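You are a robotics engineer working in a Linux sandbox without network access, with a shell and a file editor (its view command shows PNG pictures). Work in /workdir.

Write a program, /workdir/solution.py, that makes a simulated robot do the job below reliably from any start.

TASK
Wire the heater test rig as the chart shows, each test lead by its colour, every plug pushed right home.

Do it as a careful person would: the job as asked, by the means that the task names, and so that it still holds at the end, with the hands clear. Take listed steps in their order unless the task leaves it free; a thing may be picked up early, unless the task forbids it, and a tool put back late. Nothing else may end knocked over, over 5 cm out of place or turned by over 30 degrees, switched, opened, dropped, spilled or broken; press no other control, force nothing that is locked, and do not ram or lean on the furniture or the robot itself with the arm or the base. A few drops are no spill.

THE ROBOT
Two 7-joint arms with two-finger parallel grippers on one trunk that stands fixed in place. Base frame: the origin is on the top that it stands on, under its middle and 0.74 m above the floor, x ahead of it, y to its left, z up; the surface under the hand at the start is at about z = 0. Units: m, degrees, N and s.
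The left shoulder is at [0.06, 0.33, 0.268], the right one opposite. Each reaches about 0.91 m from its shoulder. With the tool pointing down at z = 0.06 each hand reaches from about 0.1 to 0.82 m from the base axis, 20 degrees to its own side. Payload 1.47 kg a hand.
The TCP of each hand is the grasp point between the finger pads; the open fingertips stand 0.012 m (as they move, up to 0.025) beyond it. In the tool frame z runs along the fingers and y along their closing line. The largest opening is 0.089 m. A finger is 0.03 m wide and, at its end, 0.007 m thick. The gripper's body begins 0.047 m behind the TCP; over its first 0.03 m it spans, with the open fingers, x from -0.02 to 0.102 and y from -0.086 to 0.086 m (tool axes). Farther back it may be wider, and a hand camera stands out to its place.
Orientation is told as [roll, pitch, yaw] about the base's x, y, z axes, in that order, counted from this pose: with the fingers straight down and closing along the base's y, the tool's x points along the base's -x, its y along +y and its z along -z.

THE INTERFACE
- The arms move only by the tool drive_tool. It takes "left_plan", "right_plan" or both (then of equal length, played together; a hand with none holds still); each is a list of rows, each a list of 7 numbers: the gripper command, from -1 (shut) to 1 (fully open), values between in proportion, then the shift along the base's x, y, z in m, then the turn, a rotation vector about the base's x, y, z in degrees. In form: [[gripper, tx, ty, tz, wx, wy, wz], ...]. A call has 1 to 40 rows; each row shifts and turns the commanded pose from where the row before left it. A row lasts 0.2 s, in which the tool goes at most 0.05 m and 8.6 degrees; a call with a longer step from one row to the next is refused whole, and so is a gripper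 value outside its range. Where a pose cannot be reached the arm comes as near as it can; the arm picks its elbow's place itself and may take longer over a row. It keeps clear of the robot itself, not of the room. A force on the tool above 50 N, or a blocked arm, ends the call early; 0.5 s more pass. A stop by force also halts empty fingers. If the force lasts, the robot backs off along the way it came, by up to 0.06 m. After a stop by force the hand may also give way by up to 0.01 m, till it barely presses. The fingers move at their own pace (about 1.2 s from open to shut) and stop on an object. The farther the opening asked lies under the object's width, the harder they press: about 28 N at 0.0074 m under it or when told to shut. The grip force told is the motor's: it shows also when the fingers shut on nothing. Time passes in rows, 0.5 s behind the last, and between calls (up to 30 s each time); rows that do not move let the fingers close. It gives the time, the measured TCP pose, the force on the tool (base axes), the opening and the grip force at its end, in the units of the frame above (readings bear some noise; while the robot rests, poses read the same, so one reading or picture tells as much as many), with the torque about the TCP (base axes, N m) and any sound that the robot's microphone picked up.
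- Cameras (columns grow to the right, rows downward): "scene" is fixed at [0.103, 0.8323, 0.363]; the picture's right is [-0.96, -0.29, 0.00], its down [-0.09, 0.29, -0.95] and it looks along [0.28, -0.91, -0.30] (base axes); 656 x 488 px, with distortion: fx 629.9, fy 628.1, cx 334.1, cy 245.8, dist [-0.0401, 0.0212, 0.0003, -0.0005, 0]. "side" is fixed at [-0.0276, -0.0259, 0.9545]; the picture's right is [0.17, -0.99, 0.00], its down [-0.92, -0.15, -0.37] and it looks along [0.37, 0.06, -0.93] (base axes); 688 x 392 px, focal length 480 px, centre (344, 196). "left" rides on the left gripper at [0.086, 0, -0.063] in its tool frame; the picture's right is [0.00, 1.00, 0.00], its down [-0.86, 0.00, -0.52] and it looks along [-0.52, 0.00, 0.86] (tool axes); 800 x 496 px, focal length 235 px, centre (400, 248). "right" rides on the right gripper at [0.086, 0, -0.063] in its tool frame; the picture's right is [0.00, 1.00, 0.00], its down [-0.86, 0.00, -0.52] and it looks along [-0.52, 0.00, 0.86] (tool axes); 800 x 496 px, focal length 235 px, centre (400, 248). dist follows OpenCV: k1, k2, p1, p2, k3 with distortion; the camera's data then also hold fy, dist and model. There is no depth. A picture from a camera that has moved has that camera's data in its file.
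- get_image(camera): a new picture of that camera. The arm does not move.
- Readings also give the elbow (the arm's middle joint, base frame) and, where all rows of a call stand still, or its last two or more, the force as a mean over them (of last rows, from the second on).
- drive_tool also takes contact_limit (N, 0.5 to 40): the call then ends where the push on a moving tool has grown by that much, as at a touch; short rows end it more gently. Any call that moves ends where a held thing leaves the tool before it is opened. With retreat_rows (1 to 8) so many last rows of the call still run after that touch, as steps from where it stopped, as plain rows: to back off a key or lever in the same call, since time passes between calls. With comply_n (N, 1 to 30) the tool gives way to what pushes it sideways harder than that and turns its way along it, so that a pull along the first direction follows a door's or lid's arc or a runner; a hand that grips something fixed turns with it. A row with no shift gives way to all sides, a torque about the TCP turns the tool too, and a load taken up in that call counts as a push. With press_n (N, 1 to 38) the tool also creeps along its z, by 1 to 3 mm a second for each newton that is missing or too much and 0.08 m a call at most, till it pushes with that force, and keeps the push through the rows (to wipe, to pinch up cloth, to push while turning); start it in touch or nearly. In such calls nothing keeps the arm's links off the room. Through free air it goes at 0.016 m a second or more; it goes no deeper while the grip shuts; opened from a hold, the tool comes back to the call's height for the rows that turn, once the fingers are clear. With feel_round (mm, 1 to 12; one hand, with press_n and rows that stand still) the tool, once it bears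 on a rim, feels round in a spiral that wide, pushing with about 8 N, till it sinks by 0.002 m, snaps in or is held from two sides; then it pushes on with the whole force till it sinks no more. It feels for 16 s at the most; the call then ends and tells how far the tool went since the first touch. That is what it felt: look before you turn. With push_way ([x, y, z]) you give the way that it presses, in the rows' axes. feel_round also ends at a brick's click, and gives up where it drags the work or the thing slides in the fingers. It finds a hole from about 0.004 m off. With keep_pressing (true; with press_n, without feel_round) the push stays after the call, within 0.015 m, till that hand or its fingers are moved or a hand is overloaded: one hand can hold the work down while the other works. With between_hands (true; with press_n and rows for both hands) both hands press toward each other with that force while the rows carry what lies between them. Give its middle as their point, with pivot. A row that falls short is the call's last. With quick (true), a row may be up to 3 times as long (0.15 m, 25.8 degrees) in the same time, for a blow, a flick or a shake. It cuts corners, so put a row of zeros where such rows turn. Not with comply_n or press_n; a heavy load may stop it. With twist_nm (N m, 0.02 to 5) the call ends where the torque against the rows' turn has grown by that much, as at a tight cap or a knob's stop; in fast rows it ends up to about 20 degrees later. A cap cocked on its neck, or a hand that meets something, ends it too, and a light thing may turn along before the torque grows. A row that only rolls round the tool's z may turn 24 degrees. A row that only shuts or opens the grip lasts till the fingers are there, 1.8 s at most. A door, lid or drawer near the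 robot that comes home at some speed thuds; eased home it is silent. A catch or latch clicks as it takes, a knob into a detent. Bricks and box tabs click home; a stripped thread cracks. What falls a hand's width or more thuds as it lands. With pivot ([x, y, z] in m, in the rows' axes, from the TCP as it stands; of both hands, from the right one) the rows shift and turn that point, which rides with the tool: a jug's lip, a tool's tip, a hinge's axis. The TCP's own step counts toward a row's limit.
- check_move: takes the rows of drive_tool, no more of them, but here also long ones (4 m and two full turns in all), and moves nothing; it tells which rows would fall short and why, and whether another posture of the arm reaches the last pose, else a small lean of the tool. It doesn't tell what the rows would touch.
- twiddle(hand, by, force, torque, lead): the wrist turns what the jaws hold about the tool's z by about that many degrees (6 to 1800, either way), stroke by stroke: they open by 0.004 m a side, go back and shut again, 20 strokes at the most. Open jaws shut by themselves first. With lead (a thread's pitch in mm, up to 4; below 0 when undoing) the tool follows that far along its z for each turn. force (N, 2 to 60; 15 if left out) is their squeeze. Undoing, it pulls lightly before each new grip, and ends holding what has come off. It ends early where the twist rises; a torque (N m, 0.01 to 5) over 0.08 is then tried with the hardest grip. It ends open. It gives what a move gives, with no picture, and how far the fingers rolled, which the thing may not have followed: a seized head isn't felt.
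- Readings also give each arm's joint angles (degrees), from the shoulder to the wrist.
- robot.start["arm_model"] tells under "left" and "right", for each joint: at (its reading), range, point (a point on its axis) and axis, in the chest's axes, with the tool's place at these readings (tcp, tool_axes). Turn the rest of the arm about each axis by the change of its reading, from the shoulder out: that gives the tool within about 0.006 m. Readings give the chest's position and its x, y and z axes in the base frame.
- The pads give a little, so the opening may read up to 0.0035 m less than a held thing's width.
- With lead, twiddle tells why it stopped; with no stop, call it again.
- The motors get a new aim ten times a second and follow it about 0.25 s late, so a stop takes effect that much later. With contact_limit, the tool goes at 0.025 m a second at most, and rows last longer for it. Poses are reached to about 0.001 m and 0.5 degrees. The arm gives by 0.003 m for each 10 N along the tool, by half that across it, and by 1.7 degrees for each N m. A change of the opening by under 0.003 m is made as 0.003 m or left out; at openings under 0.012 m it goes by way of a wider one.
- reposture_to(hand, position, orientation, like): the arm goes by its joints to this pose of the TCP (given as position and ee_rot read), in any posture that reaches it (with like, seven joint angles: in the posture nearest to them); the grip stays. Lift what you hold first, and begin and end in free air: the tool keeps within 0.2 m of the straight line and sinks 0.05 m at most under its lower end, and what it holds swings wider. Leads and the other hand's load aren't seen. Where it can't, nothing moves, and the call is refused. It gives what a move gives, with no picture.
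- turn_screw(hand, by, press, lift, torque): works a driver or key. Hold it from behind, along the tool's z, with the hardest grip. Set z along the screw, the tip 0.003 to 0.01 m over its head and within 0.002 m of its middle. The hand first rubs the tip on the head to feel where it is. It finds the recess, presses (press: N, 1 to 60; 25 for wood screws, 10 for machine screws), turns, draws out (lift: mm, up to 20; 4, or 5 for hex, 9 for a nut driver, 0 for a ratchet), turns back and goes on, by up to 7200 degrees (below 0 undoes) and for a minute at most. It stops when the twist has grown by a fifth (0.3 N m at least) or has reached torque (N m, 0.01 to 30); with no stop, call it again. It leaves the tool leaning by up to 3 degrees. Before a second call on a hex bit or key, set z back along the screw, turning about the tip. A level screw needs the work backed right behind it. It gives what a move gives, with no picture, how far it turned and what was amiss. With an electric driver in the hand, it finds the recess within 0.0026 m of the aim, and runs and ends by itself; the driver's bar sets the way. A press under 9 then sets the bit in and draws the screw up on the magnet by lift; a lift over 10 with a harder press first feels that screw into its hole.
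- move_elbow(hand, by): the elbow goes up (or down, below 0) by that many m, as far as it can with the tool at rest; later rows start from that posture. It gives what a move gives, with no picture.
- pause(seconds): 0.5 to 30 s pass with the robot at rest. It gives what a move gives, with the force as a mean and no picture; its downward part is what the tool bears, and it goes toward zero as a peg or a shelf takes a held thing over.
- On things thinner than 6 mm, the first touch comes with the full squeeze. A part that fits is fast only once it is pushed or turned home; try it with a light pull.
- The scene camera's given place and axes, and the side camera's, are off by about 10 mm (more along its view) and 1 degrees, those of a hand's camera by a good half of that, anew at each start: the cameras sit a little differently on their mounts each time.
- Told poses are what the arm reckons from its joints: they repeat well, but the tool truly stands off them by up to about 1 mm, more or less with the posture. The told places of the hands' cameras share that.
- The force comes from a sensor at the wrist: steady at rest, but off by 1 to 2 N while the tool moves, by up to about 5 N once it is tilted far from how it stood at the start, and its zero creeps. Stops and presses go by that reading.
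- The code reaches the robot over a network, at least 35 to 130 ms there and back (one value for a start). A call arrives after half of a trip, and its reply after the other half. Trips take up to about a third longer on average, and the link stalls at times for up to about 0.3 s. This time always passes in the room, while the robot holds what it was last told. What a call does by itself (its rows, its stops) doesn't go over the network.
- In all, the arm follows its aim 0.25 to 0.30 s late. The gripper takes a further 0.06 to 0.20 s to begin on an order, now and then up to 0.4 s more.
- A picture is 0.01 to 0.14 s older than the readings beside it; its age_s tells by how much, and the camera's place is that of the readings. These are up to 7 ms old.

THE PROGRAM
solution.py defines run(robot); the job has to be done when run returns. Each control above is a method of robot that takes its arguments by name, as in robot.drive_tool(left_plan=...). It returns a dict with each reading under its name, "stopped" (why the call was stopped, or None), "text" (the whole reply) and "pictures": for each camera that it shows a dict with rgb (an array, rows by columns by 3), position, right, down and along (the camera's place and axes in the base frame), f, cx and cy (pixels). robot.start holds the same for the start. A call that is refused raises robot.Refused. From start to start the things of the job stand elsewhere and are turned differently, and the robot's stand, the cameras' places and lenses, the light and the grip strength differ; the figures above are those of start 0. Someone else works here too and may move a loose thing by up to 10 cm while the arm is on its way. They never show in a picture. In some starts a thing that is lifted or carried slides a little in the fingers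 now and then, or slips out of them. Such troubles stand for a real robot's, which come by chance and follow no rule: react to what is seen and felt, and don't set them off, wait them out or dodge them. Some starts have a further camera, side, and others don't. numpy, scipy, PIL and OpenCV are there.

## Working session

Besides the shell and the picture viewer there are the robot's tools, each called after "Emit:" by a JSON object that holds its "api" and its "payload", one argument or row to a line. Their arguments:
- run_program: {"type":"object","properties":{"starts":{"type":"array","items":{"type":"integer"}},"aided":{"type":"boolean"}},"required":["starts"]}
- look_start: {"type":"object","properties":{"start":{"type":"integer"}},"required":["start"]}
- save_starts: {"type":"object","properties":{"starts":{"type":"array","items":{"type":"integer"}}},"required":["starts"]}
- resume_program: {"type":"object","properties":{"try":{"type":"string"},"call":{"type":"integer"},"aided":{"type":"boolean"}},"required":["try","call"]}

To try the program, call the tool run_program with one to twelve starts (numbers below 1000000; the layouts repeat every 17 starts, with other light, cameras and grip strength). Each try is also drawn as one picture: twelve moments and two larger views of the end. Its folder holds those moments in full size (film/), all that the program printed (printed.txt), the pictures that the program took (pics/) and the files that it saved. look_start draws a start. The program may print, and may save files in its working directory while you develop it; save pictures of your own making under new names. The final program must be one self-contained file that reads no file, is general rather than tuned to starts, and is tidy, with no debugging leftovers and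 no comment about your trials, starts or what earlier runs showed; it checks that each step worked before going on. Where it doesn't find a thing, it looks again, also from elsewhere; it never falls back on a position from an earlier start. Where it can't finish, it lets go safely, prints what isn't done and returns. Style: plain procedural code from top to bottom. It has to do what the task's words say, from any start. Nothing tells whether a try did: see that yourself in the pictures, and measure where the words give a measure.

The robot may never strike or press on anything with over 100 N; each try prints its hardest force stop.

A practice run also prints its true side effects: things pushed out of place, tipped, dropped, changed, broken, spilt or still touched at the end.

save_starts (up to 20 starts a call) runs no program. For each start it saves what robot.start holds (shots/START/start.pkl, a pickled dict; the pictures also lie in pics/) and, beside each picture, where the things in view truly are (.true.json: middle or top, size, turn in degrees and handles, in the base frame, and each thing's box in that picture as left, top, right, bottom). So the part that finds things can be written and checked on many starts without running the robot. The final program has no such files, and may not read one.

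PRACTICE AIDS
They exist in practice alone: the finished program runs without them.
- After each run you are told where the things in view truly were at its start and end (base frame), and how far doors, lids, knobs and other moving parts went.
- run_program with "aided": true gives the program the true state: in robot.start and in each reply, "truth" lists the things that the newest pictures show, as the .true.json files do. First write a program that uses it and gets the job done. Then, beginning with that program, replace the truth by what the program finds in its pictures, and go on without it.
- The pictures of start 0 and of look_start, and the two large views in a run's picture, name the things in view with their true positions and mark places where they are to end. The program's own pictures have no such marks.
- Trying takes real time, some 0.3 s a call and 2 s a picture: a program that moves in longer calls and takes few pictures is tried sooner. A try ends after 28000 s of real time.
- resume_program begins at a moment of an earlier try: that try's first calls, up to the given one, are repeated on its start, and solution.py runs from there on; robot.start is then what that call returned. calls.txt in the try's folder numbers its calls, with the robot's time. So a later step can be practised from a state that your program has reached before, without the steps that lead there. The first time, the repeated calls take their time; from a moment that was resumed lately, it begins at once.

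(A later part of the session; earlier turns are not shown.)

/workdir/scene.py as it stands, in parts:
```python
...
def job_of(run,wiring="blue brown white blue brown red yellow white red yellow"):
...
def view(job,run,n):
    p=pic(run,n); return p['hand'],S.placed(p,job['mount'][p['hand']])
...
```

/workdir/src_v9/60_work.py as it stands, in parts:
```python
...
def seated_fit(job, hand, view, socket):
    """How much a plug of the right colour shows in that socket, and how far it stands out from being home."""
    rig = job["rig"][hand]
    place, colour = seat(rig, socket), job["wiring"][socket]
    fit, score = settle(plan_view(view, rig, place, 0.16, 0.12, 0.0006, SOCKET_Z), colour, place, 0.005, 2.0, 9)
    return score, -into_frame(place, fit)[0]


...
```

```bash
cd /workdir && cat pt.py ct.sh t_end.py; ls runs/045_8514 runs/045_8514/film; ls runs/045_8514/pics | wc -l; tail -30 runs/045_8514/calls.txt | cut -c1-200
```

```text
"""pt.py width RUN:t0,t1.. : overview and close picture after each time"""
import sys,glob
from PIL import Image, ImageDraw
w=int(sys.argv[1]); h=w*496//800; c=1440//w; ims=[]
for a in sys.argv[2:]:
    run,ts=a.split(':'); d=glob.glob('runs/'+run.replace('_','_start'))[0]
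    fs=[f for f in sorted(glob.glob(d+'/pics/*.png'),key=lambda f:int(f.split('/')[-1].split('_')[0])) if '/000_' not in f]
    cs=[float(l.split()[1]) for l in open(d+'/calls.txt') if 'get_image' in l][-len(fs):]
    for t in ts.split(','):
        k=min(range(len(cs)),key=lambda k:abs(cs[k]-float(t.rstrip('+'))))+t.count('+')
        im=Image.open(fs[k]).convert('RGB').crop((130,0,670,335)).resize((w,h),Image.LANCZOS); ImageDraw.Draw(im).text((5,5),'%s %s %d'%(run,fs[k].split('/')[-1],cs[k]),fill=(0,255,0)); ims.append(im)
W=Image.new('RGB',(w*c,h*-(-len(ims)//c)))
for i,im in enumerate(ims): W.paste(im,(w*(i%c),h*(i//c)))
W.save('v/a.png')
#!/bin/bash
awk -v a=$2 -v b=$3 '{if($1>=a&&$1<=b) printf "%s%s%.1f ", ($1%5==0?"["$1"]":""), substr($4,1,1), $2-t; t=$2} END{print ""}' runs/$1/calls.txt
import numpy as np
N=np.repeat(['white','brown','blue','yellow','red'],2)
W="blue brown white blue brown red yellow white red yellow".split()
def judge(D):
    for k,v in D.items():
        x,y=np.array(v[::2]),np.array(v[1::2]);o=np.argsort(-y)
        r=x-np.polyval(np.polyfit(y,x,1),y); g=np.hypot(np.diff(x[o]),np.diff(y[o]))
        print(k,'order ok' if list(N[o])==W else 'WRONG','off line %.1f'%np.abs(r).max(),'pitch err %.1f'%np.abs(g-([42,48]*5)[:9]).max())
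0ls: cannot access 'runs/045_8514': No such file or directory
ls: cannot access 'runs/045_8514/film': No such file or directory
ls: cannot access 'runs/045_8514/pics': No such file or directory
tail: cannot open 'runs/045_8514/calls.txt' for reading: No such file or directory
```

```bash
cd /workdir && ls runs/045_start8514 runs/045_start8514/film; ls runs/045_start8514/pics | wc -l; tail -30 runs/045_start8514/calls.txt | cut -c1-200; ls runs/045_start8514/pics | tail
```

```text
runs/045_start8514:
calls.txt
film
film.png
pics
printed.txt
solution.py

runs/045_start8514/film:
00_0s.png
01_33s.png
02_70s.png
03_115s.png
04_163s.png
05_231s.png
06_369s.png
07_521s.png
08_680s.png
09_796s.png
10_933s.png
11_1064s.png
86
498 1026.4 s drive_tool
499 1027.3 s drive_tool
500 1028.3 s drive_tool
501 1029.3 s drive_tool
502 1030.3 s drive_tool
503 1032.9 s drive_tool
504 1035.5 s drive_tool
505 1038.1 s drive_tool
506 1039.5 s drive_tool
507 1040.4 s drive_tool
508 1041.6 s drive_tool
509 1042.8 s drive_tool
510 1044.6 s reposture_to
511 1046.1 s drive_tool
512 1047.2 s pause
513 1047.2 s get_image
514 1048.5 s drive_tool
515 1050.2 s reposture_to
516 1051.2 s drive_tool
517 1052.2 s pause
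518 1052.3 s get_image
519 1053.5 s drive_tool
520 1055.2 s reposture_to
521 1056.2 s drive_tool
522 1057.3 s pause
523 1057.4 s get_image
524 1058.6 s drive_tool
525 1060.6 s reposture_to
526 1062.8 s reposture_to
527 1063.8 s drive_tool
531_right.json
531_right.png
538_left.json
538_left.png
570_left.json
570_left.png
575_left.json
575_left.png
580_left.json
580_left.png
```

```bash
cd /workdir && cat src/60_work.py src/90_run.py
```

```text
# ---------------------------------------------------------------- handling the plugs

def view_from(job, back, left, height, pitch):
    """A view from that place in front of the rig, by whichever hand gets there; the hand at work is asked first."""
    for hand in sorted(job["rig"], key=lambda name: name not in job["out"]):
        pose = facing(job, hand, job["rig"][hand], back, left, height, 0.0, pitch)
        if within_reach(job, hand, pose):
            take_turn(job, hand)
            if travel(job, hand, pose):
                return hand, look(job, hand)
    return None, None


def choose(job):
    """Looks over the bench, from as many places as it takes, and picks the next grip."""
    grips = []
    for back, left, pitch in ((0.12, 0.0, 9), (0.12, -0.17, 9), (0.12, 0.17, 9), (0.16, 0.0, 24)):
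        hand, view = view_from(job, back, left, 0.24, pitch)
        grip = next_grip(job, hand, view) if view else None
        if grip:
            grips.append(grip)
            if grip["score"] > 0.8 and grip["clutter"] < HEMMED_IN and (grip["urgent"] or not under_way(job)):
                break
    return min(grips, key=lambda grip: (not grip["urgent"], grip["rank"]), default=None)


def close_in(job, grip):
    """Brings the hand over the chosen spot and works the grip out anew from a close picture."""
    hand, colour = grip["hand"], grip["colour"]
    take_turn(job, hand)
    for go in (travel, approach, approach):
        hover = above(job, hand, [*grip["spot"][:2], 0.0, grip["pose"][3], 0.0, 0.0], HOVER_Z)
        if not go(job, hand, hover):
            job["setbacks"].append((hand, grip["spot"]))
            return None
        view = look(job, hand)
        middle = (grip["spot"][:2] + grip["place"][:2]) / 2.0
        plan = plan_view(view, job["rig"][hand], [*middle, hover[3]], 0.3, 0.26, 0.0006)
        # From far along its cord a plug may be out of sight; there it is enough that the cord still lies at the spot.
        if grip["along"] < FAR_HOLD and litter(plan, plan["layers"][colour], grip["spot"], 0.015, 0.0, 0.006)[0] > 0.7:
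            break
        near = [place for place, _ in loose_plugs(job, hand, view, plan, colour)
                if np.linalg.norm(place[:2] - grip["place"][:2]) < 0.035]
        if not near:
            job["setbacks"] += [(colour, grip["place"]), ("grip", grip["spot"])]
            return None
        better = best_grip(job, plan, dict(grip, place=near[0]))
        if better is None or better["clutter"] > HEMMED_IN > grip["clutter"]:
            job["setbacks"].append(("grip" if better else hand, grip["spot"]))
            return None
        grip = better
        aside = np.linalg.norm(grip["spot"][:2] - hover[:2])
        if aside < (0.02 if grip["direct"] else 0.06) and abs(grip["pose"][3] - hover[3]) < 30.0:
            break
    return grip


def lower(job, hand, pose):
    """Lowers the nearly shut fingers to a pose, gently at the end. Gives how far they stopped from it."""
    set_fingers(job, hand, WORK_GAP)
    job["tare"][hand] = np.array(job["reply"][hand + "_wrist_force"])
    way = [above(job, hand, drawn_back(pose, height - pose[2]), height) for height in (HOVER_Z, CARRY_Z)]
    if move(job, hand, way + [drawn_back(pose, 0.07 - pose[2])], step=0.02):
        move(job, hand, [drawn_back(pose, back) for back in np.linspace(0.01, 0.0, 6)], step=0.005, contact_limit=5.0)
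    return np.linalg.norm(measured(job, hand)[:3] - pose[:3])


def take(job, grip):
    """Shuts the fingers on the plug or cord, and notes how deep it sits in them. Tells whether they hold it alone."""
    hand, on_plug = grip["hand"], grip["along"] > PLUG_BACK
    off = lower(job, hand, drawn_back(grip["pose"], 0.0 if on_plug else -0.001))
    if off > 0.008 or np.linalg.norm(load(job, hand)) > 7.0:
        return False
    gap = set_fingers(job, hand, 0.0)
    if on_plug and gap > 0.0133:
        # A cord beside the plug is caught too: take the plug from just above it.
        set_fingers(job, hand, WORK_GAP)
        move(job, hand, [drawn_back(job["aim"][hand], 0.0035)])
        gap = set_fingers(job, hand, 0.0)
    short = (grip["pose"][:3] - measured(job, hand)[:3]) @ axes_of(grip["pose"])[:, 2]
    grip["beyond"] = min(grip["beyond"] + short, TIP_REACH - 0.001)
    grip["direct"] = grip["direct"] and gap > 0.0105 and (short < 0.002 or setbacks(job, "laid", grip["spot"]) > 0.5)
    return (0.0055 if on_plug else 0.0015) < gap < (0.0133 if grip["along"] > -0.05 else 0.0055)


def set_down(job, hand):
    """Lowers what the hand holds till it touches."""
    move(job, hand, [at_height(job["aim"][hand], TIP_REACH + 0.004)], step=0.005, contact_limit=4.0)


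def let_go(job, hand):
    set_fingers(job, hand, WORK_GAP)
    move(job, hand, [drawn_back(job["aim"][hand], max(CARRY_Z + 0.015 - job["aim"][hand][2], 0.0))], step=0.02)


def holds(job, hand):
    return job["reply"][hand + "_finger_gap"] > 0.0015


def bring(job, hand, poses):
    """Takes what is held through the poses, unless its cord catches. Tells whether it got there in the same hold."""
    held = job["reply"][hand + "_finger_gap"]
    return glide(job, hand, poses, step=0.02, contact_limit=7.0) and job["reply"][hand + "_finger_gap"] > 0.8 * held


def carry(job, hand, goal):
    """Lifts what the hand holds and takes it over a pose."""
    lifted, goal = drawn_back(job["aim"][hand], max(CARRY_Z - job["aim"][hand][2], 0.0)), at_height(goal, CARRY_Z)
    parts = np.linspace(0.0, 1.0, 2 + int(np.linalg.norm((goal - lifted)[:2]) / 0.07))[1:-1]
    between = [kept_off(job, hand, lifted + (goal - lifted) * part, 0.012) for part in parts]
    return bring(job, hand, [lifted, *between, goal])


def lay_out(job, grip):
    """Lifts the whole lead clear by the held plug, and lays it out on top of the others, on the way to its socket."""
    hand, laying = grip["hand"], grip["layings"][grip["hand"]]
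    lifted, top = drawn_back(job["aim"][hand], CARRY_Z - job["aim"][hand][2]), laying["way"][0]
    highs = [kept_off(job, hand, at_height(lifted + (top - lifted) * part, top[2]), 0.04)
             for part in np.arange(0.0, 1.0, 0.1)]
    if not bring(job, hand, [lifted, next((pose for pose in highs if free_aloft(job, hand, pose)), top), top]):
        return False
    grip["socket"], grip["far_end"], job["uppermost"] = laying["socket"], laying["far_end"][:2], grip["colour"]
    return bring(job, hand, laying["way"][1:])


def lay_down(job, grip):
    """Sets what the hand still holds down at a better place, or else where it lay."""
    hand = grip["hand"]
    pose = resting_pose(job, grip) if holds(job, hand) else None
    if pose is not None:
        job["setbacks"].append(("laid", pose))
    if (pose is None or not carry(job, hand, pose)) and holds(job, hand):
        carry(job, hand, grip["pose"])
    if holds(job, hand):
        set_down(job, hand)


def socket_pose(job, hand, socket, yaw, out, beyond):
    """The pose, at about that yaw, that holds a plug in line with a socket, the TCP so far out from the rig's face."""
    rig = job["rig"][hand]
    return np.array([*from_frame(rig, -out, SOCKET_Y[socket], SOCKET_Z + beyond), yaw + wrap(rig[2] - yaw), 0.0, 0.0])


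def press_home(job, hand, most, pitch=0.0):
    """Pushes the held plug on in short steps, with the hand kept at that pitch and free of side loads,
    till the push reaches so many newtons or the fingers slide. Tells whether it snapped in."""
    way, start = np.r_[unit(job["rig"][hand][2]), 0.0], measured(job, hand)
    onward, farthest = 0.0, 0.015
    for _ in range(24):
        force, now = load(job, hand), measured(job, hand)
        push, gone = -force @ way, (now - start)[:3] @ way
        if "snap" in job["heard"]:
            most, farthest = min(most, 30.0), min(farthest, gone + 0.002)
        if push > most or gone > farthest:
            break
        side_load = force + push * way
        onward = 0.0 if onward and np.linalg.norm(side_load) > 2.5 else 0.003
        goal = job["aim"][hand] + np.r_[onward * way + side_load / 3500.0, 0.0, pitch - now[4], 0.0]
        # A pin that binds comes free when it is wiggled a little.
        wiggle = [goal + [-0.0008 * c * way[1], 0.0008 * c * way[0], 0.0016 * s, 0.0, 0.0, 0.0]
                  for c, s in unit(np.arange(0.0, 360.0, 45.0)).T if push > 14.0]
        stopped = drive(job, hand, rows_through(job["aim"][hand], [goal, *wiggle, goal], 0.0, 0.04))["stopped"]
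        job["aim"][hand] = measured(job, hand) if stopped else goal
        if stopped:
            break
    move(job, hand, [np.r_[start[:3] + (gone + 0.0025 - push / 10000.0) * way, start[3], pitch, 0.0]], step=0.005)
    return "snap" in job["heard"]


def hold_in_socket(job, hand, socket, along):
    """Takes a new hold on the plug that sticks in a socket. Tells whether the fingers found it."""
    set_fingers(job, hand, WORK_GAP)
    pose = socket_pose(job, hand, socket, job["aim"][hand][3], PIN_TIP - along - 0.011, TIP_REACH - 0.007)
    move(job, hand, [pose], step=0.005)
    return set_fingers(job, hand, 0.0) > 0.005


def push_from_behind(job, hand, socket):
    """Pushes a plug home by the step behind its body, where the fingers can't slide. Tells whether it snapped in."""
    return hold_in_socket(job, hand, socket, TAIL_HOLD) and press_home(job, hand, 38.0)


def pull_back(job, hand, distance):
    goal = job["aim"][hand] - distance * np.r_[unit(job["rig"][hand][2]), np.zeros(4)]
    return move(job, hand, [goal], step=0.003, contact_limit=30.0)


def pin_depth(job, grip):
    """How far the held plug's pin is in past the rig's face."""
    held = drawn_back(measured(job, grip["hand"]), -grip["beyond"])
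    return into_frame(job["rig"][grip["hand"]], held)[0] + PIN_TIP - grip["along"]


def feel_for_hole(job, hand):
    way = [*unit(job["rig"][hand][2]).tolist(), 0.0]
    drive(job, hand, [[-1.0] + [0.0] * 6] * 4, press_n=10.0, feel_round=5.0, push_way=way)
    job["aim"][hand] = measured(job, hand)


def start_pin(job, grip):
    """Carries the held plug to its socket and feels its pin into the hole. Tells whether it got to the socket."""
    hand, length = grip["hand"], PIN_TIP - grip["along"]
    yaw = socket_yaw(job, hand, job["aim"][hand][3], grip["socket"])
    far, near, level, inside = (socket_pose(job, hand, grip["socket"], yaw, length - depth, grip["beyond"] + rise)
                                for depth, rise in ((-0.013, 0.0), (-0.010, 0.012), (-0.006, 0.0), (0.010, 0.0)))
    far, near, level = (kept_off(job, hand, pose, -0.003) for pose in (far, near, level))
    if not (carry(job, hand, far) and move(job, hand, [near, level], step=0.005, contact_limit=8.0)):
        return False
    move(job, hand, [inside], step=0.002, contact_limit=5.0)
    if pin_depth(job, grip) < 0.007:
        feel_for_hole(job, hand)
    droop = job["aim"][hand][2] - level[2]
    if 0.002 < pin_depth(job, grip) < 0.0105 and abs(droop) > 0.0015:
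        # The plug sits askew in the fingers: the hand tips about the pin till the plug is level.
        tilt = float(np.clip(-droop / length, -0.12, 0.12))
        grip["pitch"] = np.degrees(tilt)
        shift = tilt * np.r_[grip["beyond"] * unit(yaw), length]
        move(job, hand, [np.r_[job["aim"][hand][:3] + shift, level[3], grip["pitch"], 0.0]], step=0.001)
        feel_for_hole(job, hand)
    return True


def plug_in(job, grip):
    """Puts the held plug into its socket and pushes it home; else draws it out again. Tells whether it stays in."""
    hand, socket = grip["hand"], grip["socket"]
    job["heard"] = ""
    if not start_pin(job, grip):
        return False
    if pin_depth(job, grip) < 0.006:
        pull_back(job, hand, max(pin_depth(job, grip), 0.0) + 0.008)
        return False
    for distance in (0.007, 0.03):
        if press_home(job, hand, 22.0, grip.pop("pitch", 0.0)) or push_from_behind(job, hand, socket):
            job["home"].add(socket)
            return True
        if not hold_in_socket(job, hand, socket, BODY_HOLD):
            return False
        came_out = pull_back(job, hand, distance) and job["reply"][hand + "_finger_gap"] > 0.0105
    return not came_out


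def handle(job, grip):
    """One go at a plug: plugs it in if it can be held for that, else lays it down better."""
    job["stalls"][grip["colour"]] += 1
    grip = close_in(job, grip)
    if grip is None:
        return
    if not take(job, grip):
        job["setbacks"].append(("grip", grip["spot"]))
    elif grip["direct"] and (not grip["layings"] or lay_out(job, grip)) and plug_in(job, grip):
        job["seated"].add(grip["socket"])
        job["stalls"][grip["colour"]] = 0
    else:
        job["setbacks"].append(("grip", grip["spot"]))
        lay_down(job, grip)
    let_go(job, grip["hand"])


def seated_fit(job, hand, view, socket):
    """How much a plug of the right colour shows in that socket, and how far it stands out from being home."""
    rig = job["rig"][hand]
    place, colour = seat(rig, socket), job["wiring"][socket]
    fit, score = settle(plan_view(view, rig, place, 0.16, 0.12, 0.0006, SOCKET_Z), colour, place, 0.005, 2.0, 9)
    return score, -into_frame(place, fit)[0]


def inspect(job):
    """Looks at every socket, and corrects what is noted of the plugs that are in and of those that are home.

    Gives the sockets whose plug needs another push, or looks as if it might."""
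    doubtful = set()
    for sockets in ((0, 1, 2), (3, 4, 5, 6), (7, 8, 9)):
        hand, view = view_from(job, 0.01, SOCKET_Y[list(sockets)].mean(), 0.14, 0)
        for socket in sockets if view else ():
            score, proud = seated_fit(job, hand, view, socket)
            if score > 0.7:
                job["seated"].add(socket)
            elif score < 0.35:
                job["seated"].discard(socket)
            if score < 0.35 or proud > 0.0035:
                job["home"].discard(socket)
            elif proud > 0.002:
                doubtful.add(socket)
    return sorted(job["seated"] - (job["home"] - doubtful))


def press_again(job, socket):
    """Pushes home a plug that is in its socket but may stand out."""
    for hand in sorted(job["rig"], key=lambda name: name not in job["out"]):
        rig = job["rig"][hand]
        yaw = wound_yaw(job, hand, seat(rig, socket), rig[2])
        if not can_plug_in(job, hand, yaw, socket):
            continue
        take_turn(job, hand)
        pose = socket_pose(job, hand, socket, yaw, PIN_TIP - TAIL_HOLD - 0.011, TIP_REACH - 0.007)
        job["heard"] = ""
        if travel(job, hand, kept_off(job, hand, at_height(pose, HOVER_Z), 0.0)):
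            if lower(job, hand, pose) < 0.003 and push_from_behind(job, hand, socket):
                job["home"].add(socket)
            let_go(job, hand)
            return


def survey(job):
    """Finds the rig, learns how the cameras sit and reads the chart. Gives what went wrong, or None."""
    first, rig = search_rig(job)
    if rig is None:
        return "the rig wasn't found"
    for hand in sorted(HANDS, key=lambda name: name != first):
        take_turn(job, hand)
        if calibrate(job, hand, rig):
            rig = job["rig"][hand]
            job["wiring"] = job["wiring"] or study_chart(job, hand)
    return None if job["wiring"] else "the chart couldn't be read"


def wire_up(job):
    """Plugs in what lies loose, checks the sockets, and makes good what the check finds."""
    for goes in (30, 10, 5):
        for _ in range(goes):
            grip = choose(job) if len(job["seated"]) < len(SOCKET_Y) else None
            if grip is None:
                break
            handle(job, grip)
        to_push = inspect(job)
        if len(job["home"]) == len(SOCKET_Y) and not to_push:
            return
        for socket in to_push:
            press_again(job, socket)


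def report(job):
    """Prints each plug that isn't known to be home."""
    for socket, colour in enumerate(job["wiring"] or []):
        if socket not in job["home"]:
            state = "may not be right home in" if socket in job["seated"] else "is still missing from"
            print(f"Not done: the {colour} plug {state} socket {socket + 1} from the left.")


def withdraw(job):
    """Sets down whatever is still held, and takes the hands clear."""
    for hand in sorted(job["out"]):
        if job["gap"][hand] == 0.0:
            set_down(job, hand)
            let_go(job, hand)
        park(job, hand)


def run(robot):
    job = {
        "robot": robot,
        "reply": robot.start,                    # the newest readings
        "gap": dict.fromkeys(HANDS, WORK_GAP),   # the opening last asked of each hand
        "tare": dict.fromkeys(HANDS, 0.0),       # what each force sensor reads in free air
        "out": set(HANDS),                       # the hands that aren't parked
        "heard": "",                             # the sounds since a plug set out for its socket
        "mount": {},                             # each hand camera's mount error
        "rig": {},                               # the rig's frame as each hand finds it
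        "wiring": None,                          # the chart's colour for each socket
        "seated": set(),                         # the sockets with a plug in them
        "home": set(),                           # those of them whose plug has snapped home
        "uppermost": None,                       # the lead last laid on top of the others
        "stalls": dict.fromkeys(COLOURS, 0),     # the goes at each lead since a plug of it last went in
        "setbacks": [],                          # what has gone wrong, and where
    }
    job["aim"] = {hand: measured(job, hand) for hand in HANDS}
    try:
        trouble = survey(job)
        if trouble:
            print(f"Nothing is wired: {trouble}.")
        else:
            wire_up(job)
    except robot.Refused as refusal:
        print(f"The wiring was broken off, as the robot refused a move: {refusal}")
    report(job)
    withdraw(job)
```

```bash
cd /workdir && cat src/00_head.py src/10_motion.py src/x_log.py
```

```text
"""Wires the heater test rig as its chart shows.

The hand cameras find the row of sockets, are calibrated on it, and read the chart. Then, lead by lead, one hand
lifts the lead clear by a plug, lays it out on top of the others, and pushes that plug home; the far plug follows.
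A plug that can't be held the right way round is first laid down at a better place. The bench is looked at anew
before every grip, and every socket is looked at in the end.
"""
from itertools import permutations

import cv2
import numpy as np
from scipy import ndimage
from scipy.optimize import least_squares
from scipy.spatial.transform import Rotation

HANDS = {"left": 1, "right": -1}
FINGERS_DOWN = np.diag([-1.0, 1.0, -1.0])
FULL_GAP = 0.0888
TIP_REACH = 0.0248      # nearly shut fingertips stand this far beyond the TCP
WORK_GAP, LOOK_GAP = 0.019, 0.07
CARRY_Z, HOVER_Z, TRAVEL_Z = 0.09, 0.12, 0.17
WRIST_BACK = 0.247      # from the TCP to the wrist

# The rig. Its frame: origin on the bench under the middle of the socket row, x into the rig, y to the left.
SOCKET_Y = np.array([0.09 * (2 - k // 2) + 0.021 * (1 - 2 * (k % 2)) for k in range(10)])
SOCKET_Z = 0.033
RING_RADIUS, HOLE_RADIUS = 0.007, 0.0023
RIG_HALF_LENGTH = 0.228

# The leads' colours: log of red to green, log of blue to green, against a neutral ground.
COLOURS = {"white": (0.0, 0.0), "brown": (0.48, -0.31), "red": (1.09, -0.06),
           "yellow": (0.18, -1.25), "blue": (-0.5, 0.63)}

# A plug, along its axis from its middle.
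PIN_TIP, BODY_FRONT, BODY_BACK, PLUG_BACK = 0.027, 0.013, -0.015, -0.027
PLUG_RADIUS, CORD_RADIUS = 0.006, 0.002
BODY_HOLD = -0.008      # held here, the fingers stay clear of the socket
TAIL_HOLD = -0.033      # held here, the fingers' edges lie just behind the body
FAR_HOLD = -0.1         # held by its cord farther back than this, it is only dragged

# A lead. Held level by one plug, it hangs down behind the hand, with the other plug's pin lowest.
LEAD_LENGTH = 0.38
HANG_BEHIND, HANG_BELOW = 0.068, 0.378
HEMMED_IN = 4.0         # with more clutter about them than this, the fingers would squeeze two leads together


# ---------------------------------------------------------------- moving the arms
# A pose is [x, y, z, yaw, pitch, roll]. Its yaw is counted on through whole turns,
# so that it also tells how far the wrist is wound.

def unit(degrees):
    return np.array([np.cos(np.radians(degrees)), np.sin(np.radians(degrees))])


def bearing(vector):
    return np.degrees(np.arctan2(vector[1], vector[0]))


def wrap(degrees):
    return (degrees + 180.0) % 360.0 - 180.0


def axes_of(pose):
    return Rotation.from_euler("ZYX", pose[3:], degrees=True).as_matrix() @ FINGERS_DOWN


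def shoulder(job, hand):
    return np.array(job["robot"].start["arm_model"][hand]["point"][0][:2])


def winding(job, hand, xy, yaw):
    """How far the wrist is wound: 180 is the middle of its range, 0 and 360 are its ends."""
    return yaw - bearing(np.asarray(xy[:2]) - shoulder(job, hand))


def measured(job, hand):
    """The hand's pose by the newest readings."""
    reply = job["reply"]
    position = reply[hand + "_position"]
    roll, pitch, yaw = reply[hand + "_ee_rot"]
    sense = np.sign(job["robot"].start["arm_model"][hand]["axis"][6][2])
    wound = 180.0 + sense * reply[hand + "_joint angles"][6]
    yaw += 360.0 * round((wound - winding(job, hand, position, yaw)) / 360.0)
    return np.array([*position, yaw, pitch, roll])


def wound_yaw(job, hand, xy, yaw):
    """That yaw with as many whole turns as keep the wrist within its range."""
    usual = 180.0 - 20.0 * HANDS[hand]
    return yaw + 360.0 * round((usual - winding(job, hand, xy, yaw)) / 360.0)


def wrist_strain(job, hand, xy, yaw):
    """How much less the yaw would have to be to keep the wrist off the ends of its range, with the elbow tucked in."""
    offset = xy[:2] - shoulder(job, hand)
    wound = winding(job, hand, xy, yaw) + np.clip(4.0 * (0.45 - np.linalg.norm(offset)), 0.0, 0.65) * bearing(offset)
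    return wound - np.clip(wound, 20.0, 340.0)


def rows_through(start, poses, gap, step):
    """Rows for drive_tool that go through the poses with that opening, none longer than the step."""
    grip = float(np.clip(2.0 * gap / FULL_GAP - 1.0, -1.0, 1.0))
    rows = []
    for goal in poses:
        change = np.asarray(goal, float) - start
        count = int(max(1, np.ceil(np.linalg.norm(change[:3]) / step), np.ceil(np.linalg.norm(change[3:]) / 7.5)))
        for k in range(count):
            before, after = start + change * k / count, start + change * (k + 1) / count
            spin = Rotation.from_matrix(axes_of(after) @ axes_of(before).T).as_rotvec(degrees=True)
            rows.append([grip, *(change[:3] / count).tolist(), *spin.tolist()])
        start = start + change
    return rows


def drive(job, hand, rows, **options):
    job["reply"] = job["robot"].drive_tool(**{hand + "_plan": rows}, **options)
    job["heard"] += str(job["reply"].get("heard"))
    return job["reply"]


def miss(pose, goal):
    """How far a pose is from a goal, in multiples of what the arm usually misses by."""
    return max(np.linalg.norm(pose[:3] - goal[:3]) / 0.001, np.abs(pose[3:] - goal[3:]).max() / 0.7)


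def move(job, hand, poses, gap=None, step=0.04, **options):
    """Goes through the poses along straight lines. Tells whether the hand got there."""
    if gap is not None:
        job["gap"][hand] = gap
    rows = rows_through(job["aim"][hand], poses, job["gap"][hand], step)
    stopped = None
    for first in range(0, len(rows), 40):
        stopped = drive(job, hand, rows[first:first + 40], **options)["stopped"]
        if stopped:
            break
    goal, now = np.array(poses[-1], float), measured(job, hand)
    job["aim"][hand] = goal if miss(now, goal) < 1.0 and not stopped else now
    return miss(now, goal) < 4.0 and not stopped


def set_fingers(job, hand, gap):
    """Opens or shuts the fingers where the hand stands, and gives the opening that they came to."""
    move(job, hand, [job["aim"][hand]], gap)
    return job["reply"][hand + "_finger_gap"]


def load(job, hand):
    """The force on the hand, less what its sensor last read in free air."""
    return np.array(job["reply"][hand + "_wrist_force"]) - job["tare"][hand]


def at_height(pose, height):
    return np.array([*pose[:2], height, *pose[3:]])


def drawn_back(pose, distance):
    return np.r_[pose[:3] - distance * axes_of(pose)[:, 2], pose[3:]]


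def columns(job, hand):
    """Where the arms' feet and the robot's body stand, each with how far this hand has to keep from it.

    Nearer to its own foot, the arm would have to swing its elbow far out."""
    return [(shoulder(job, arm), 0.235 if arm == hand else 0.19) for arm in HANDS] + [(np.array([-0.02, 0.0]), 0.14)]


def leeway(job, hand, xy):
    """How much nearer to the robot itself a hand at that place could come."""
    return min(np.linalg.norm(xy[:2] - middle) - radius for middle, radius in columns(job, hand))


def spare_reach(job, hand, pose):
    """How much farther from its shoulder a hand that points down at that place could go."""
    return 0.06 + np.sqrt(0.645 ** 2 - (pose[2] - 0.02) ** 2) - np.linalg.norm(pose[:2] - shoulder(job, hand))


def within_reach(job, hand, pose, margin=0.0):
    return leeway(job, hand, pose) > margin and spare_reach(job, hand, pose) > 0.0


def kept_off(job, hand, pose, margin):
    """The nearest pose with that much leeway."""
    pose = np.array(pose, float)
    for middle, radius in columns(job, hand):
        offset = pose[:2] - middle
        pose[:2] = middle + offset * max(1.0, (radius + margin) / np.linalg.norm(offset))
    return pose


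def above(job, hand, pose, height):
    """The pose at that height over this one; the higher it is, the more room the hand needs beside the robot itself."""
    return kept_off(job, hand, at_height(pose, height),
                    np.interp(height, [CARRY_Z, HOVER_Z, TRAVEL_Z], [0.0, 0.025, 0.06]))


def arm_at(model, angles):
    """The tool's place and axes and the elbow's place, in the chest's axes, at these joint angles."""
    turns = Rotation.from_rotvec(np.array(model["axis"]) * np.radians(angles - np.array(model["at"]))[:, None])
    spin, shift, elbow = np.eye(3), np.zeros(3), None
    for joint, (turn, point) in enumerate(zip(turns.as_matrix(), np.array(model["point"]))):
        if joint == 3:
            elbow = spin @ point + shift
        shift = shift + spin @ (point - turn @ point)
        spin = spin @ turn
    return spin @ model["tcp"] + shift, spin @ np.array(model["tool_axes"]).T, elbow


def posture(job, hand, pose):
    """Joint angles for a pose with the elbow up and tucked in, away from whatever stands beside the robot."""
    model, foot = job["robot"].start["arm_model"][hand], shoulder(job, hand)
    goal, axes = pose[:3] - np.array(job["reply"]["chest position"]), axes_of(pose)
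    low, high = np.array(model["range"]).T + np.outer([1.0, -1.0], [45.0, 7.0, 7.0, 7.0, 7.0, 7.0, 5.0])

    def misses(angles):
        tcp, tool, elbow = arm_at(model, angles)
        return np.r_[tcp - goal, 0.3 * Rotation.from_matrix(tool @ axes.T).as_rotvec(),
                     0.03 * max(0.0, HANDS[hand] * (elbow[1] - foot[1]) + 0.05),
                     2e-5 * angles[[2, 4]], 1e-4 * max(0.0, abs(angles[0]) - 110.0)]

    swing = model["axis"][0][2] * bearing(pose[:2] - foot)
    wrist = np.sign(model["axis"][6][2]) * (winding(job, hand, pose, pose[3]) - 180.0)
    guess = np.clip([swing, 0.0, 0.0, 115.0, 0.0, 70.0, wrist], low + 1.0, high - 1.0)
    return least_squares(misses, guess, bounds=(low, high), max_nfev=40).x


def reposture(job, hand, pose, angles):
    """Takes the arm by its joints to a pose, in the posture nearest to these angles. Tells whether the robot would."""
    try:
        job["reply"] = job["robot"].reposture_to(hand=hand, position=pose[:3].tolist(), like=angles.tolist(),
                                                 orientation=[float(wrap(a)) for a in pose[:2:-1]])
    except job["robot"].Refused:
        return False
    job["aim"][hand] = measured(job, hand)
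    return True


def tuck_in(job, hand):
    """Brings an arm back to its best posture, in steps so small that the hand stays in its place."""
    pose = job["aim"][hand]
    if pose[2] < CARRY_Z - 0.01:
        return
    best, stride = posture(job, hand, pose), 25.0 if pose[2] < 0.2 else 45.0
    for _ in range(7):
        angles = np.array(job["reply"][hand + "_joint angles"])
        drift = np.abs(best - angles).max()
        if drift < 22.0 or not reposture(job, hand, pose, angles + (best - angles) * min(1.0, stride / drift)):
            return
        if np.abs(best - job["reply"][hand + "_joint angles"]).max() > drift - 5.0:
            return


def glide(job, hand, poses, gap=None, step=0.04, **options):
    """Like move, but in short stretches with the elbow kept in. Tells whether nothing held the hand back."""
    for goal in poses:
        start = job["aim"][hand]
        count = int(np.ceil(np.linalg.norm((goal - start) / [0.09, 0.09, 0.2, 100.0, 20.0, 20.0])))
        for pose in np.linspace(start, goal, count + 1)[1:]:
            tuck_in(job, hand)
            move(job, hand, [pose], gap, step, **options)
            stopped = job["reply"]["stopped"]
            if stopped and ("as was asked" not in stopped or np.linalg.norm(load(job, hand)) > 2.5):
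                return False
            if not stopped and miss(job["aim"][hand], pose) > 15.0 and min(pose[2], job["aim"][hand][2]) > 0.16:
                reposture(job, hand, pose, posture(job, hand, pose))
    return True


def travel(job, hand, pose):
    """Takes the empty hand through free air to a pose, in a good posture. Tells whether it got there."""
    pose, foot = np.array(pose, float), shoulder(job, hand)
    if job["aim"][hand][2] < TRAVEL_Z - 0.005:
        move(job, hand, [above(job, hand, job["aim"][hand], height) for height in (HOVER_Z, TRAVEL_Z)])
    over = above(job, hand, pose, max(pose[2], TRAVEL_Z))
    near, far = sorted([job["aim"][hand], over], key=lambda end: np.linalg.norm(end[:2] - foot))
    swing = bearing(far[:2] - foot) - bearing(near[:2] - foot)
    if abs(swing) > 35.0 and np.linalg.norm(far[:2] - foot) > 0.5 and near[2] > 0.4:
        # The arm makes its wide swings drawn in, clear of what stands around the bench.
        xy = foot + 0.38 * unit(bearing(far[:2] - foot))
        drawn_in = kept_off(job, hand, [*xy, 0.35, near[3] + swing, 0.0, 0.0], 0.06)
        reposture(job, hand, drawn_in, posture(job, hand, drawn_in))
    if not reposture(job, hand, over, posture(job, hand, over)) or np.abs(job["aim"][hand] - over)[3] > 30.0:
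        return False
    return move(job, hand, [at_height(over, pose[2]), pose], LOOK_GAP)


def approach(job, hand, pose):
    """Goes straight to a pose that is near, else by way of a new posture."""
    change = np.abs(pose - job["aim"][hand])
    if np.linalg.norm(change[:3]) < 0.2 and change[3] < 60.0:
        glide(job, hand, [pose], LOOK_GAP)
    return miss(job["aim"][hand], pose) < 4.0 or travel(job, hand, pose)


def park(job, hand):
    """Takes the hand high up in front of its own shoulder, out of the other's way."""
    for ahead, height in ((0.26, 0.61), (0.30, 0.54), (0.36, 0.44)):
        xy = shoulder(job, hand) + [ahead, 0.0]
        if travel(job, hand, [*xy, height, wound_yaw(job, hand, xy, 45.0 * HANDS[hand]), 0.0, 0.0]):
            return


def take_turn(job, hand):
    """Clears the bench of the other arm, so that this one can work."""
    for other in HANDS:
        if other != hand and other in job["out"]:
            park(job, other)
    job["out"] = {hand}


# dev-only logging wrapper
LOG = open("log.txt", "w")
np.set_printoptions(suppress=True, linewidth=200)
def note(*w): print(*w, file=LOG, flush=True)
def _trace(job, hand, n, options):
    r = job["reply"]
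    note("  ", r["time_s"], hand[0], n, r[hand + "_position"], r[hand + "_ee_rot"], "F", r[hand + "_wrist_force"], "gap", r[hand + "_finger_gap"],
         "el", np.round(r[hand + "_elbow"], 2).tolist(), "q", np.round(r[hand + "_joint angles"]).astype(int).tolist(), options or "", r.get("heard", ""), (r["stopped"] or "")[:110])
def _tell(word, g):
    if g: note(word, g["colour"], g["socket"], g["hand"], "direct" if g["direct"] else "relay", "cost %.2f along %.3f roll %d mess %.2f" % (g["cost"], g["along"], g["pose"][5], g["clutter"]), np.round(g["place"], 4), round(g["pose"][3]))
def _after(name, f):
    g = globals()[name]
    def w(*a, **k):
        r = g(*a, **k); f(r, *a, **k); return r
    globals()[name] = w
_after("drive", lambda r, job, hand, rows, **o: _trace(job, hand, len(rows), o))
_after("reposture", lambda r, job, hand, *a: _trace(job, hand, 0, "reposture") if r else note("refused"))
_after("choose", lambda r, job: (note("shot p%03d_over" % job["reply"]["time_s"]), _tell("plan", r)))
_after("close_in", lambda r, *a: _tell("close", r))
_after("take", lambda r, job, g: note("took", job["reply"][g["hand"] + "_finger_gap"], r))
_after("lay_out", lambda r, job, g: note("fly", g["socket"], r))
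_after("lay_down", lambda r, *a: note("lay down"))
_after("press_home", lambda r, *a: note("press", a[2], r))
_after("plug_in", lambda r, *a: note("SEATED" if r else "FAILED"))
_after("seated_fit", lambda r, *a: note("check", "%.0f/%.1f" % (r[0] * 100, r[1] * 1000)))
_after("press_again", lambda r, job, k: note("again", k))
```

```bash
cd /workdir && cat scene.py; cat src/x_home.py; python3 - <<'E'
from PIL import Image
a=Image.open('runs/045_start8514/pics/570_left.png').convert('RGB')
print(a.size)
a.crop((250,80,550,266)).resize((1440,893),Image.LANCZOS).save('v/a.png')
E
```

```text
"""Rebuilds a job from a run's saved pictures."""
import json,glob,pickle,types,numpy as np
from PIL import Image
import solution as S
def pic(run,n):
    f=glob.glob('runs/%s/pics/%03d_*.json'%(run,n))[0]
    p=json.load(open(f)); p['rgb']=np.array(Image.open(f[:-4]+'png').convert('RGB')); p['hand']=f.split('_')[-1][:-5]; return p
def job_of(run,wiring="blue brown white blue brown red yellow white red yellow"):
    ns=sorted(int(f.split('/')[-1].split('_')[0]) for f in glob.glob('runs/%s/pics/*.json'%run) if '/000_' not in f)[:16]
    st=pickle.load(open('shots/%d/start.pkl'%(int(run.split('start')[1])%17),'rb'))
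    job=dict(rig={},mount={},wiring=wiring.split(),robot=types.SimpleNamespace(start=st),reply=st,seated=set(),uppermost=None,setbacks=[],aim={},stalls=dict.fromkeys(S.COLOURS,0))
    for hand in S.HANDS:
        mount,rig,sg=np.zeros(6),None,[]
        for n in ns:
            p=pic(run,n)
            if p['hand']!=hand or len(sg)>=5: continue
            v=S.placed(p,mount)
            if rig is None: rig=S.find_rig(v)
            if rig is None: continue
            r=S.find_rings(v,rig)
            if len(r)>=4: sg.append((p,r)); mount,rig,e=S.fit_mount(sg,rig)
        job['rig'][hand],job['mount'][hand]=rig,mount
    return job
def view(job,run,n):
    p=pic(run,n); return p['hand'],S.placed(p,job['mount'][p['hand']])
def plan_of(job,hand,v):
    rig=job['rig'][hand]
    return S.plan_view(v,rig,[*S.from_frame(rig,-0.17,0.0)[:2],rig[2]],0.58,1.1,0.001 if v['eye'][2]>0.25 else 0.0006)


def run(robot):
    job = {"robot": robot, "reply": robot.pause(seconds=0.5), "gap": {hand: WORK_GAP for hand in HANDS}, "tare": dict.fromkeys(HANDS, 0.0), "out": set(HANDS), "heard": "",
           "mount": {k: np.array(v) for k, v in {'left': [-0.004232899453167529, -0.0030066191408795384, 0.003555585739825803, 0.0005989876499658252, 0.00988853618898164, -0.0011522713944398374], 'right': [0.005322514863042765, -0.00342958452458319, -0.009977183034750245, -0.0024992240828538605, 0.008260854336426864, 0.005936245243038144]}.items()}, "rig": {k: np.array(v) for k, v in {'left': [0.3179053203482847, -0.09453557182364068, -10.105176249756335], 'right': [0.31809801687382416, -0.09384998587230117, -10.04351663902301]}.items()}, "wiring": "blue brown white blue brown red yellow white red yellow".split(), "seated": set(range(10)), "home": set(), "uppermost": None, "setbacks": []}
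    job["aim"] = {hand: measured(job, hand) for hand in HANDS}
    def dump(tag):
        view_from(job, 0.12, 0.0, 0.24, 9, "over")
        import json
        json.dump(job["truth"], open(tag + ".json", "w"))
    dump("before")
    for k in range(10):
        press_again(job, k)
    dump("after")
(800, 496)
```

View /workdir/v/a.png

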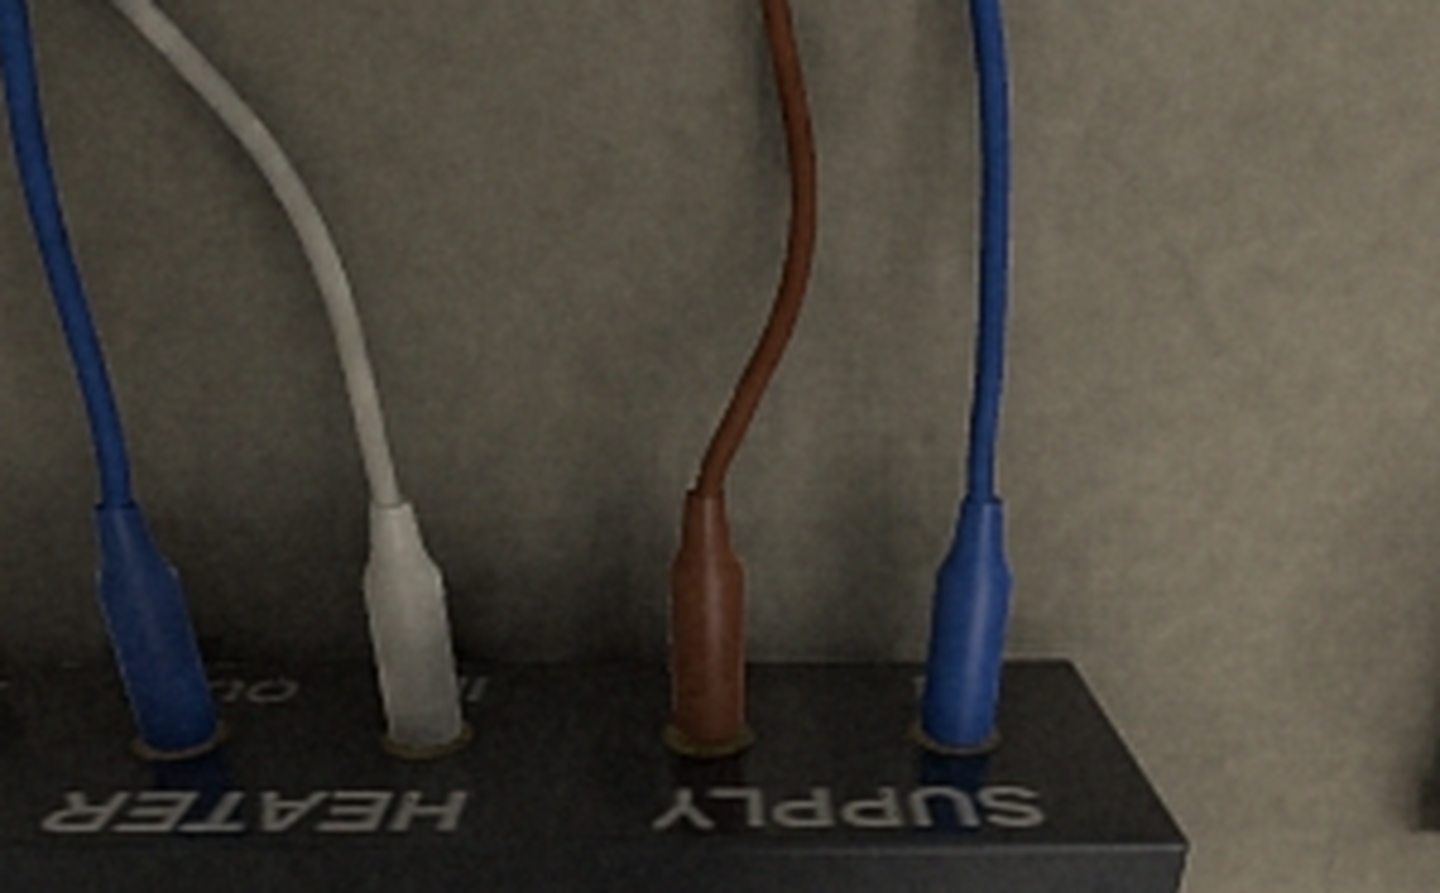

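```bash
cd /workdir && cat > t_proud.py <<'E'
import sys,glob,numpy as np, scene, solution as S
from multiprocessing import Pool
def one(d):
    run=d.split('/')[-1]
    job=scene.job_of(run)
    ns=sorted(int(f.split('/')[-1].split('_')[0]) for f in glob.glob(d+'/pics/*.json'))[-3:]
    out=[]
    for n,socks in zip(ns,((0,1,2),(3,4,5,6),(7,8,9))):
        h,v=scene.view(job,run,n)
        out+=['%5.1f'%(1000*S.seated_fit(job,h,v,k)[1]) for k in socks]+[h[0]+'|']
    return run+' '+' '.join(out)
if __name__=='__main__':
    ds=sorted(sum([glob.glob('runs/%s*'%a) for a in sys.argv[1:]],[]))
    with Pool(4) as p:
        for r in p.map(one,ds): print(r)
E
nproc; time python3 t_proud.py 044 045; grep -n "def settle" -A32 src/30_plugs.py; grep -n "def seat" -A6 src/*.py
```

```text
2
044_start8500   0.3  -0.5   0.5 l|  -0.4  -1.1  -0.6  -2.0 l|  -2.0  -1.8  -3.6 l|
044_start8501  -0.4  -1.7   0.1 l|  -0.2  -0.2  -0.7  -3.9 l|  -0.3  -1.2  -3.5 r|
044_start8502  -0.4  -0.7   1.0 l|  -0.6  -1.9  -1.0  -3.4 l|  -0.7  -1.2  -4.1 l|
044_start8503   0.6  -0.5   1.3 l|   0.5  -0.9  -0.0  -1.7 l|  -0.4  -0.8  -2.8 l|
044_start8504   0.5  -0.7   0.9 l|  -0.6  -0.6  -0.9  -2.1 l|  -2.4  -2.4  -4.0 l|
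044_start8505  -0.4  -1.4  -0.2 l|  -0.7  -1.7  -1.2  -2.3 l|  -1.4  -1.8  -4.3 l|
044_start8506  -0.4  -1.1   0.2 l|  -0.5  -1.0  -0.6  -2.7 l|  -1.5  -1.2  -3.6 l|
044_start8507  -0.4  -1.8   3.3 l|   0.0  -0.7  -0.1  -3.0 l|  -0.3  -0.2  -2.4 l|
044_start8508   0.6  -1.3  -0.0 l|   0.2  -0.6  -0.6  -2.3 l|  -0.5  -0.2  -2.2 l|
045_start8509  -0.5  -1.6   0.6 l|  -1.1  -2.0  -1.4  -3.4 l|  -0.7  -1.5  -3.9 l|
045_start8510  -0.5  -1.8   0.2 l|  -0.4  -1.3  -0.6  -2.3 l|  -1.0  -0.9  -3.3 l|
045_start8511  -0.3  -1.0   0.1 r|  -0.8  -1.9  -1.1  -2.7 r|  -2.4  -1.7  -4.1 r|
045_start8512   0.2  -1.2   0.5 l|  -0.5  -1.8  -1.1  -2.3 l|  -1.7  -1.6  -2.9 l|
045_start8513  -1.0  -1.8   0.5 l|  -1.1  -2.2  -1.3  -3.4 l|  -1.5  -1.5  -3.5 l|
045_start8514  -0.8  -1.7   0.3 l|  -0.3  -1.5  -0.6  -2.8 l|  -0.2  -0.6  -3.2 l|
045_start8515  -0.8  -1.3  -0.3 r|  -0.6  -1.7  -1.2  -3.9 r|  -0.8  -1.1  -1.9 r|
045_start8516  -0.6  -1.7   0.2 l|  -0.5  -1.8  -0.6  -2.1 l|  -1.1  -0.7  -3.6 l|
045_start8527  -0.3  -0.6   0.4 l|  -0.4  -1.1  -0.6  -3.8 l|  -1.6  -1.3  -4.2 l|
045_start8532  -1.2  -2.5  -0.7 r|  -0.5  -1.8  -1.2  -3.7 r|  -0.3  -5.2  -2.4 r|
63:def settle(plan, colour, place, shift, turn, rounds):
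64-    """Moves a place, in ever smaller steps, to where it fits a plug best. Gives the place and its likeness."""
65-    steps = lattice(*[[-1.0, 0.0, 1.0]] * 3).T
66-    for _ in range(rounds):
67-        shifts = spread(place, steps[:, 0] * shift, steps[:, 1] * shift / 2.0)[0]
68-        guesses = np.column_stack([shifts, place[2] + steps[:, 2] * turn])
69-        scores = likeness(plan, colour, guesses)
70-        place, shift, turn = guesses[scores.argmax()], shift * 0.65, turn * 0.65
71-    return place, scores.max()
72-
73-
74-def trace_cord(plan, colour, place, count):
75-    """Up to so many places along the cord behind a plug, a centimetre apart."""
76-    spots = [np.r_[place[:2] + PLUG_BACK * unit(place[2]), place[2]]]
77-    turns, lengths = np.arange(-24.0, 25.0, 4.0), -np.arange(0.003, 0.022, 0.003)
78-    for _ in range(count):
79-        guesses = np.column_stack([np.tile(spots[-1][:2], (len(turns), 1)), spots[-1][2] + turns])
80-        shown = read_plan(plan, plan["layers"][colour], spread(guesses, lengths, 0.0)).mean(1) - 0.003 * np.abs(turns)
81-        if shown.max() < 0.15:
82-            break
83-        heading = guesses[shown.argmax(), 2]
84-        spots.append(np.r_[spots[-1][:2] - 0.01 * unit(heading), heading])
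85-    return spots[1:]
86-
87-
88-def find_plugs(plan, colour):
89-    """Places that look like a plug of that colour, each with its likeness, the likeliest first."""
90-    near, around = (cv2.GaussianBlur(plan["layers"][colour], (0, 0), size / plan["cell"]) for size in (0.004, 0.014))
91-    bulk = near - around
92-    highest = ndimage.maximum_filter(bulk, round(0.012 / plan["cell"]))
93-    peaks = np.argwhere((bulk > 0.25) & (around < 0.5) & (bulk >= highest))
94-    found = []
95-    for peak in sorted(peaks, key=lambda cell: -bulk[tuple(cell)])[:40]:
src/50_plan.py:30:def seat(rig, socket):
src/50_plan.py-31-    """The place of a plug that is right home in that socket."""
src/50_plan.py-32-    return np.array([*from_frame(rig, -BODY_FRONT, SOCKET_Y[socket])[:2], rig[2]])
src/50_plan.py-33-
src/50_plan.py-34-
src/50_plan.py-35-def setbacks(job, kind, place):
src/50_plan.py-36-    """How often something of that kind has gone wrong at that place, or near it."""
--
src/60_work.py:261:def seated_fit(job, hand, view, socket):
src/60_work.py-262-    """How much a plug of the right colour shows in that socket, and how far it stands out from being home."""
src/60_work.py-263-    rig = job["rig"][hand]
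src/60_work.py-264-    place, colour = seat(rig, socket), job["wiring"][socket]
src/60_work.py-265-    fit, score = settle(plan_view(view, rig, place, 0.16, 0.12, 0.0006, SOCKET_Z), colour, place, 0.005, 2.0, 9)
src/60_work.py-266-    return score, -into_frame(place, fit)[0]
src/60_work.py-267-
real	0m13.646s
user	0m25.008s
sys	0m0.829s
```

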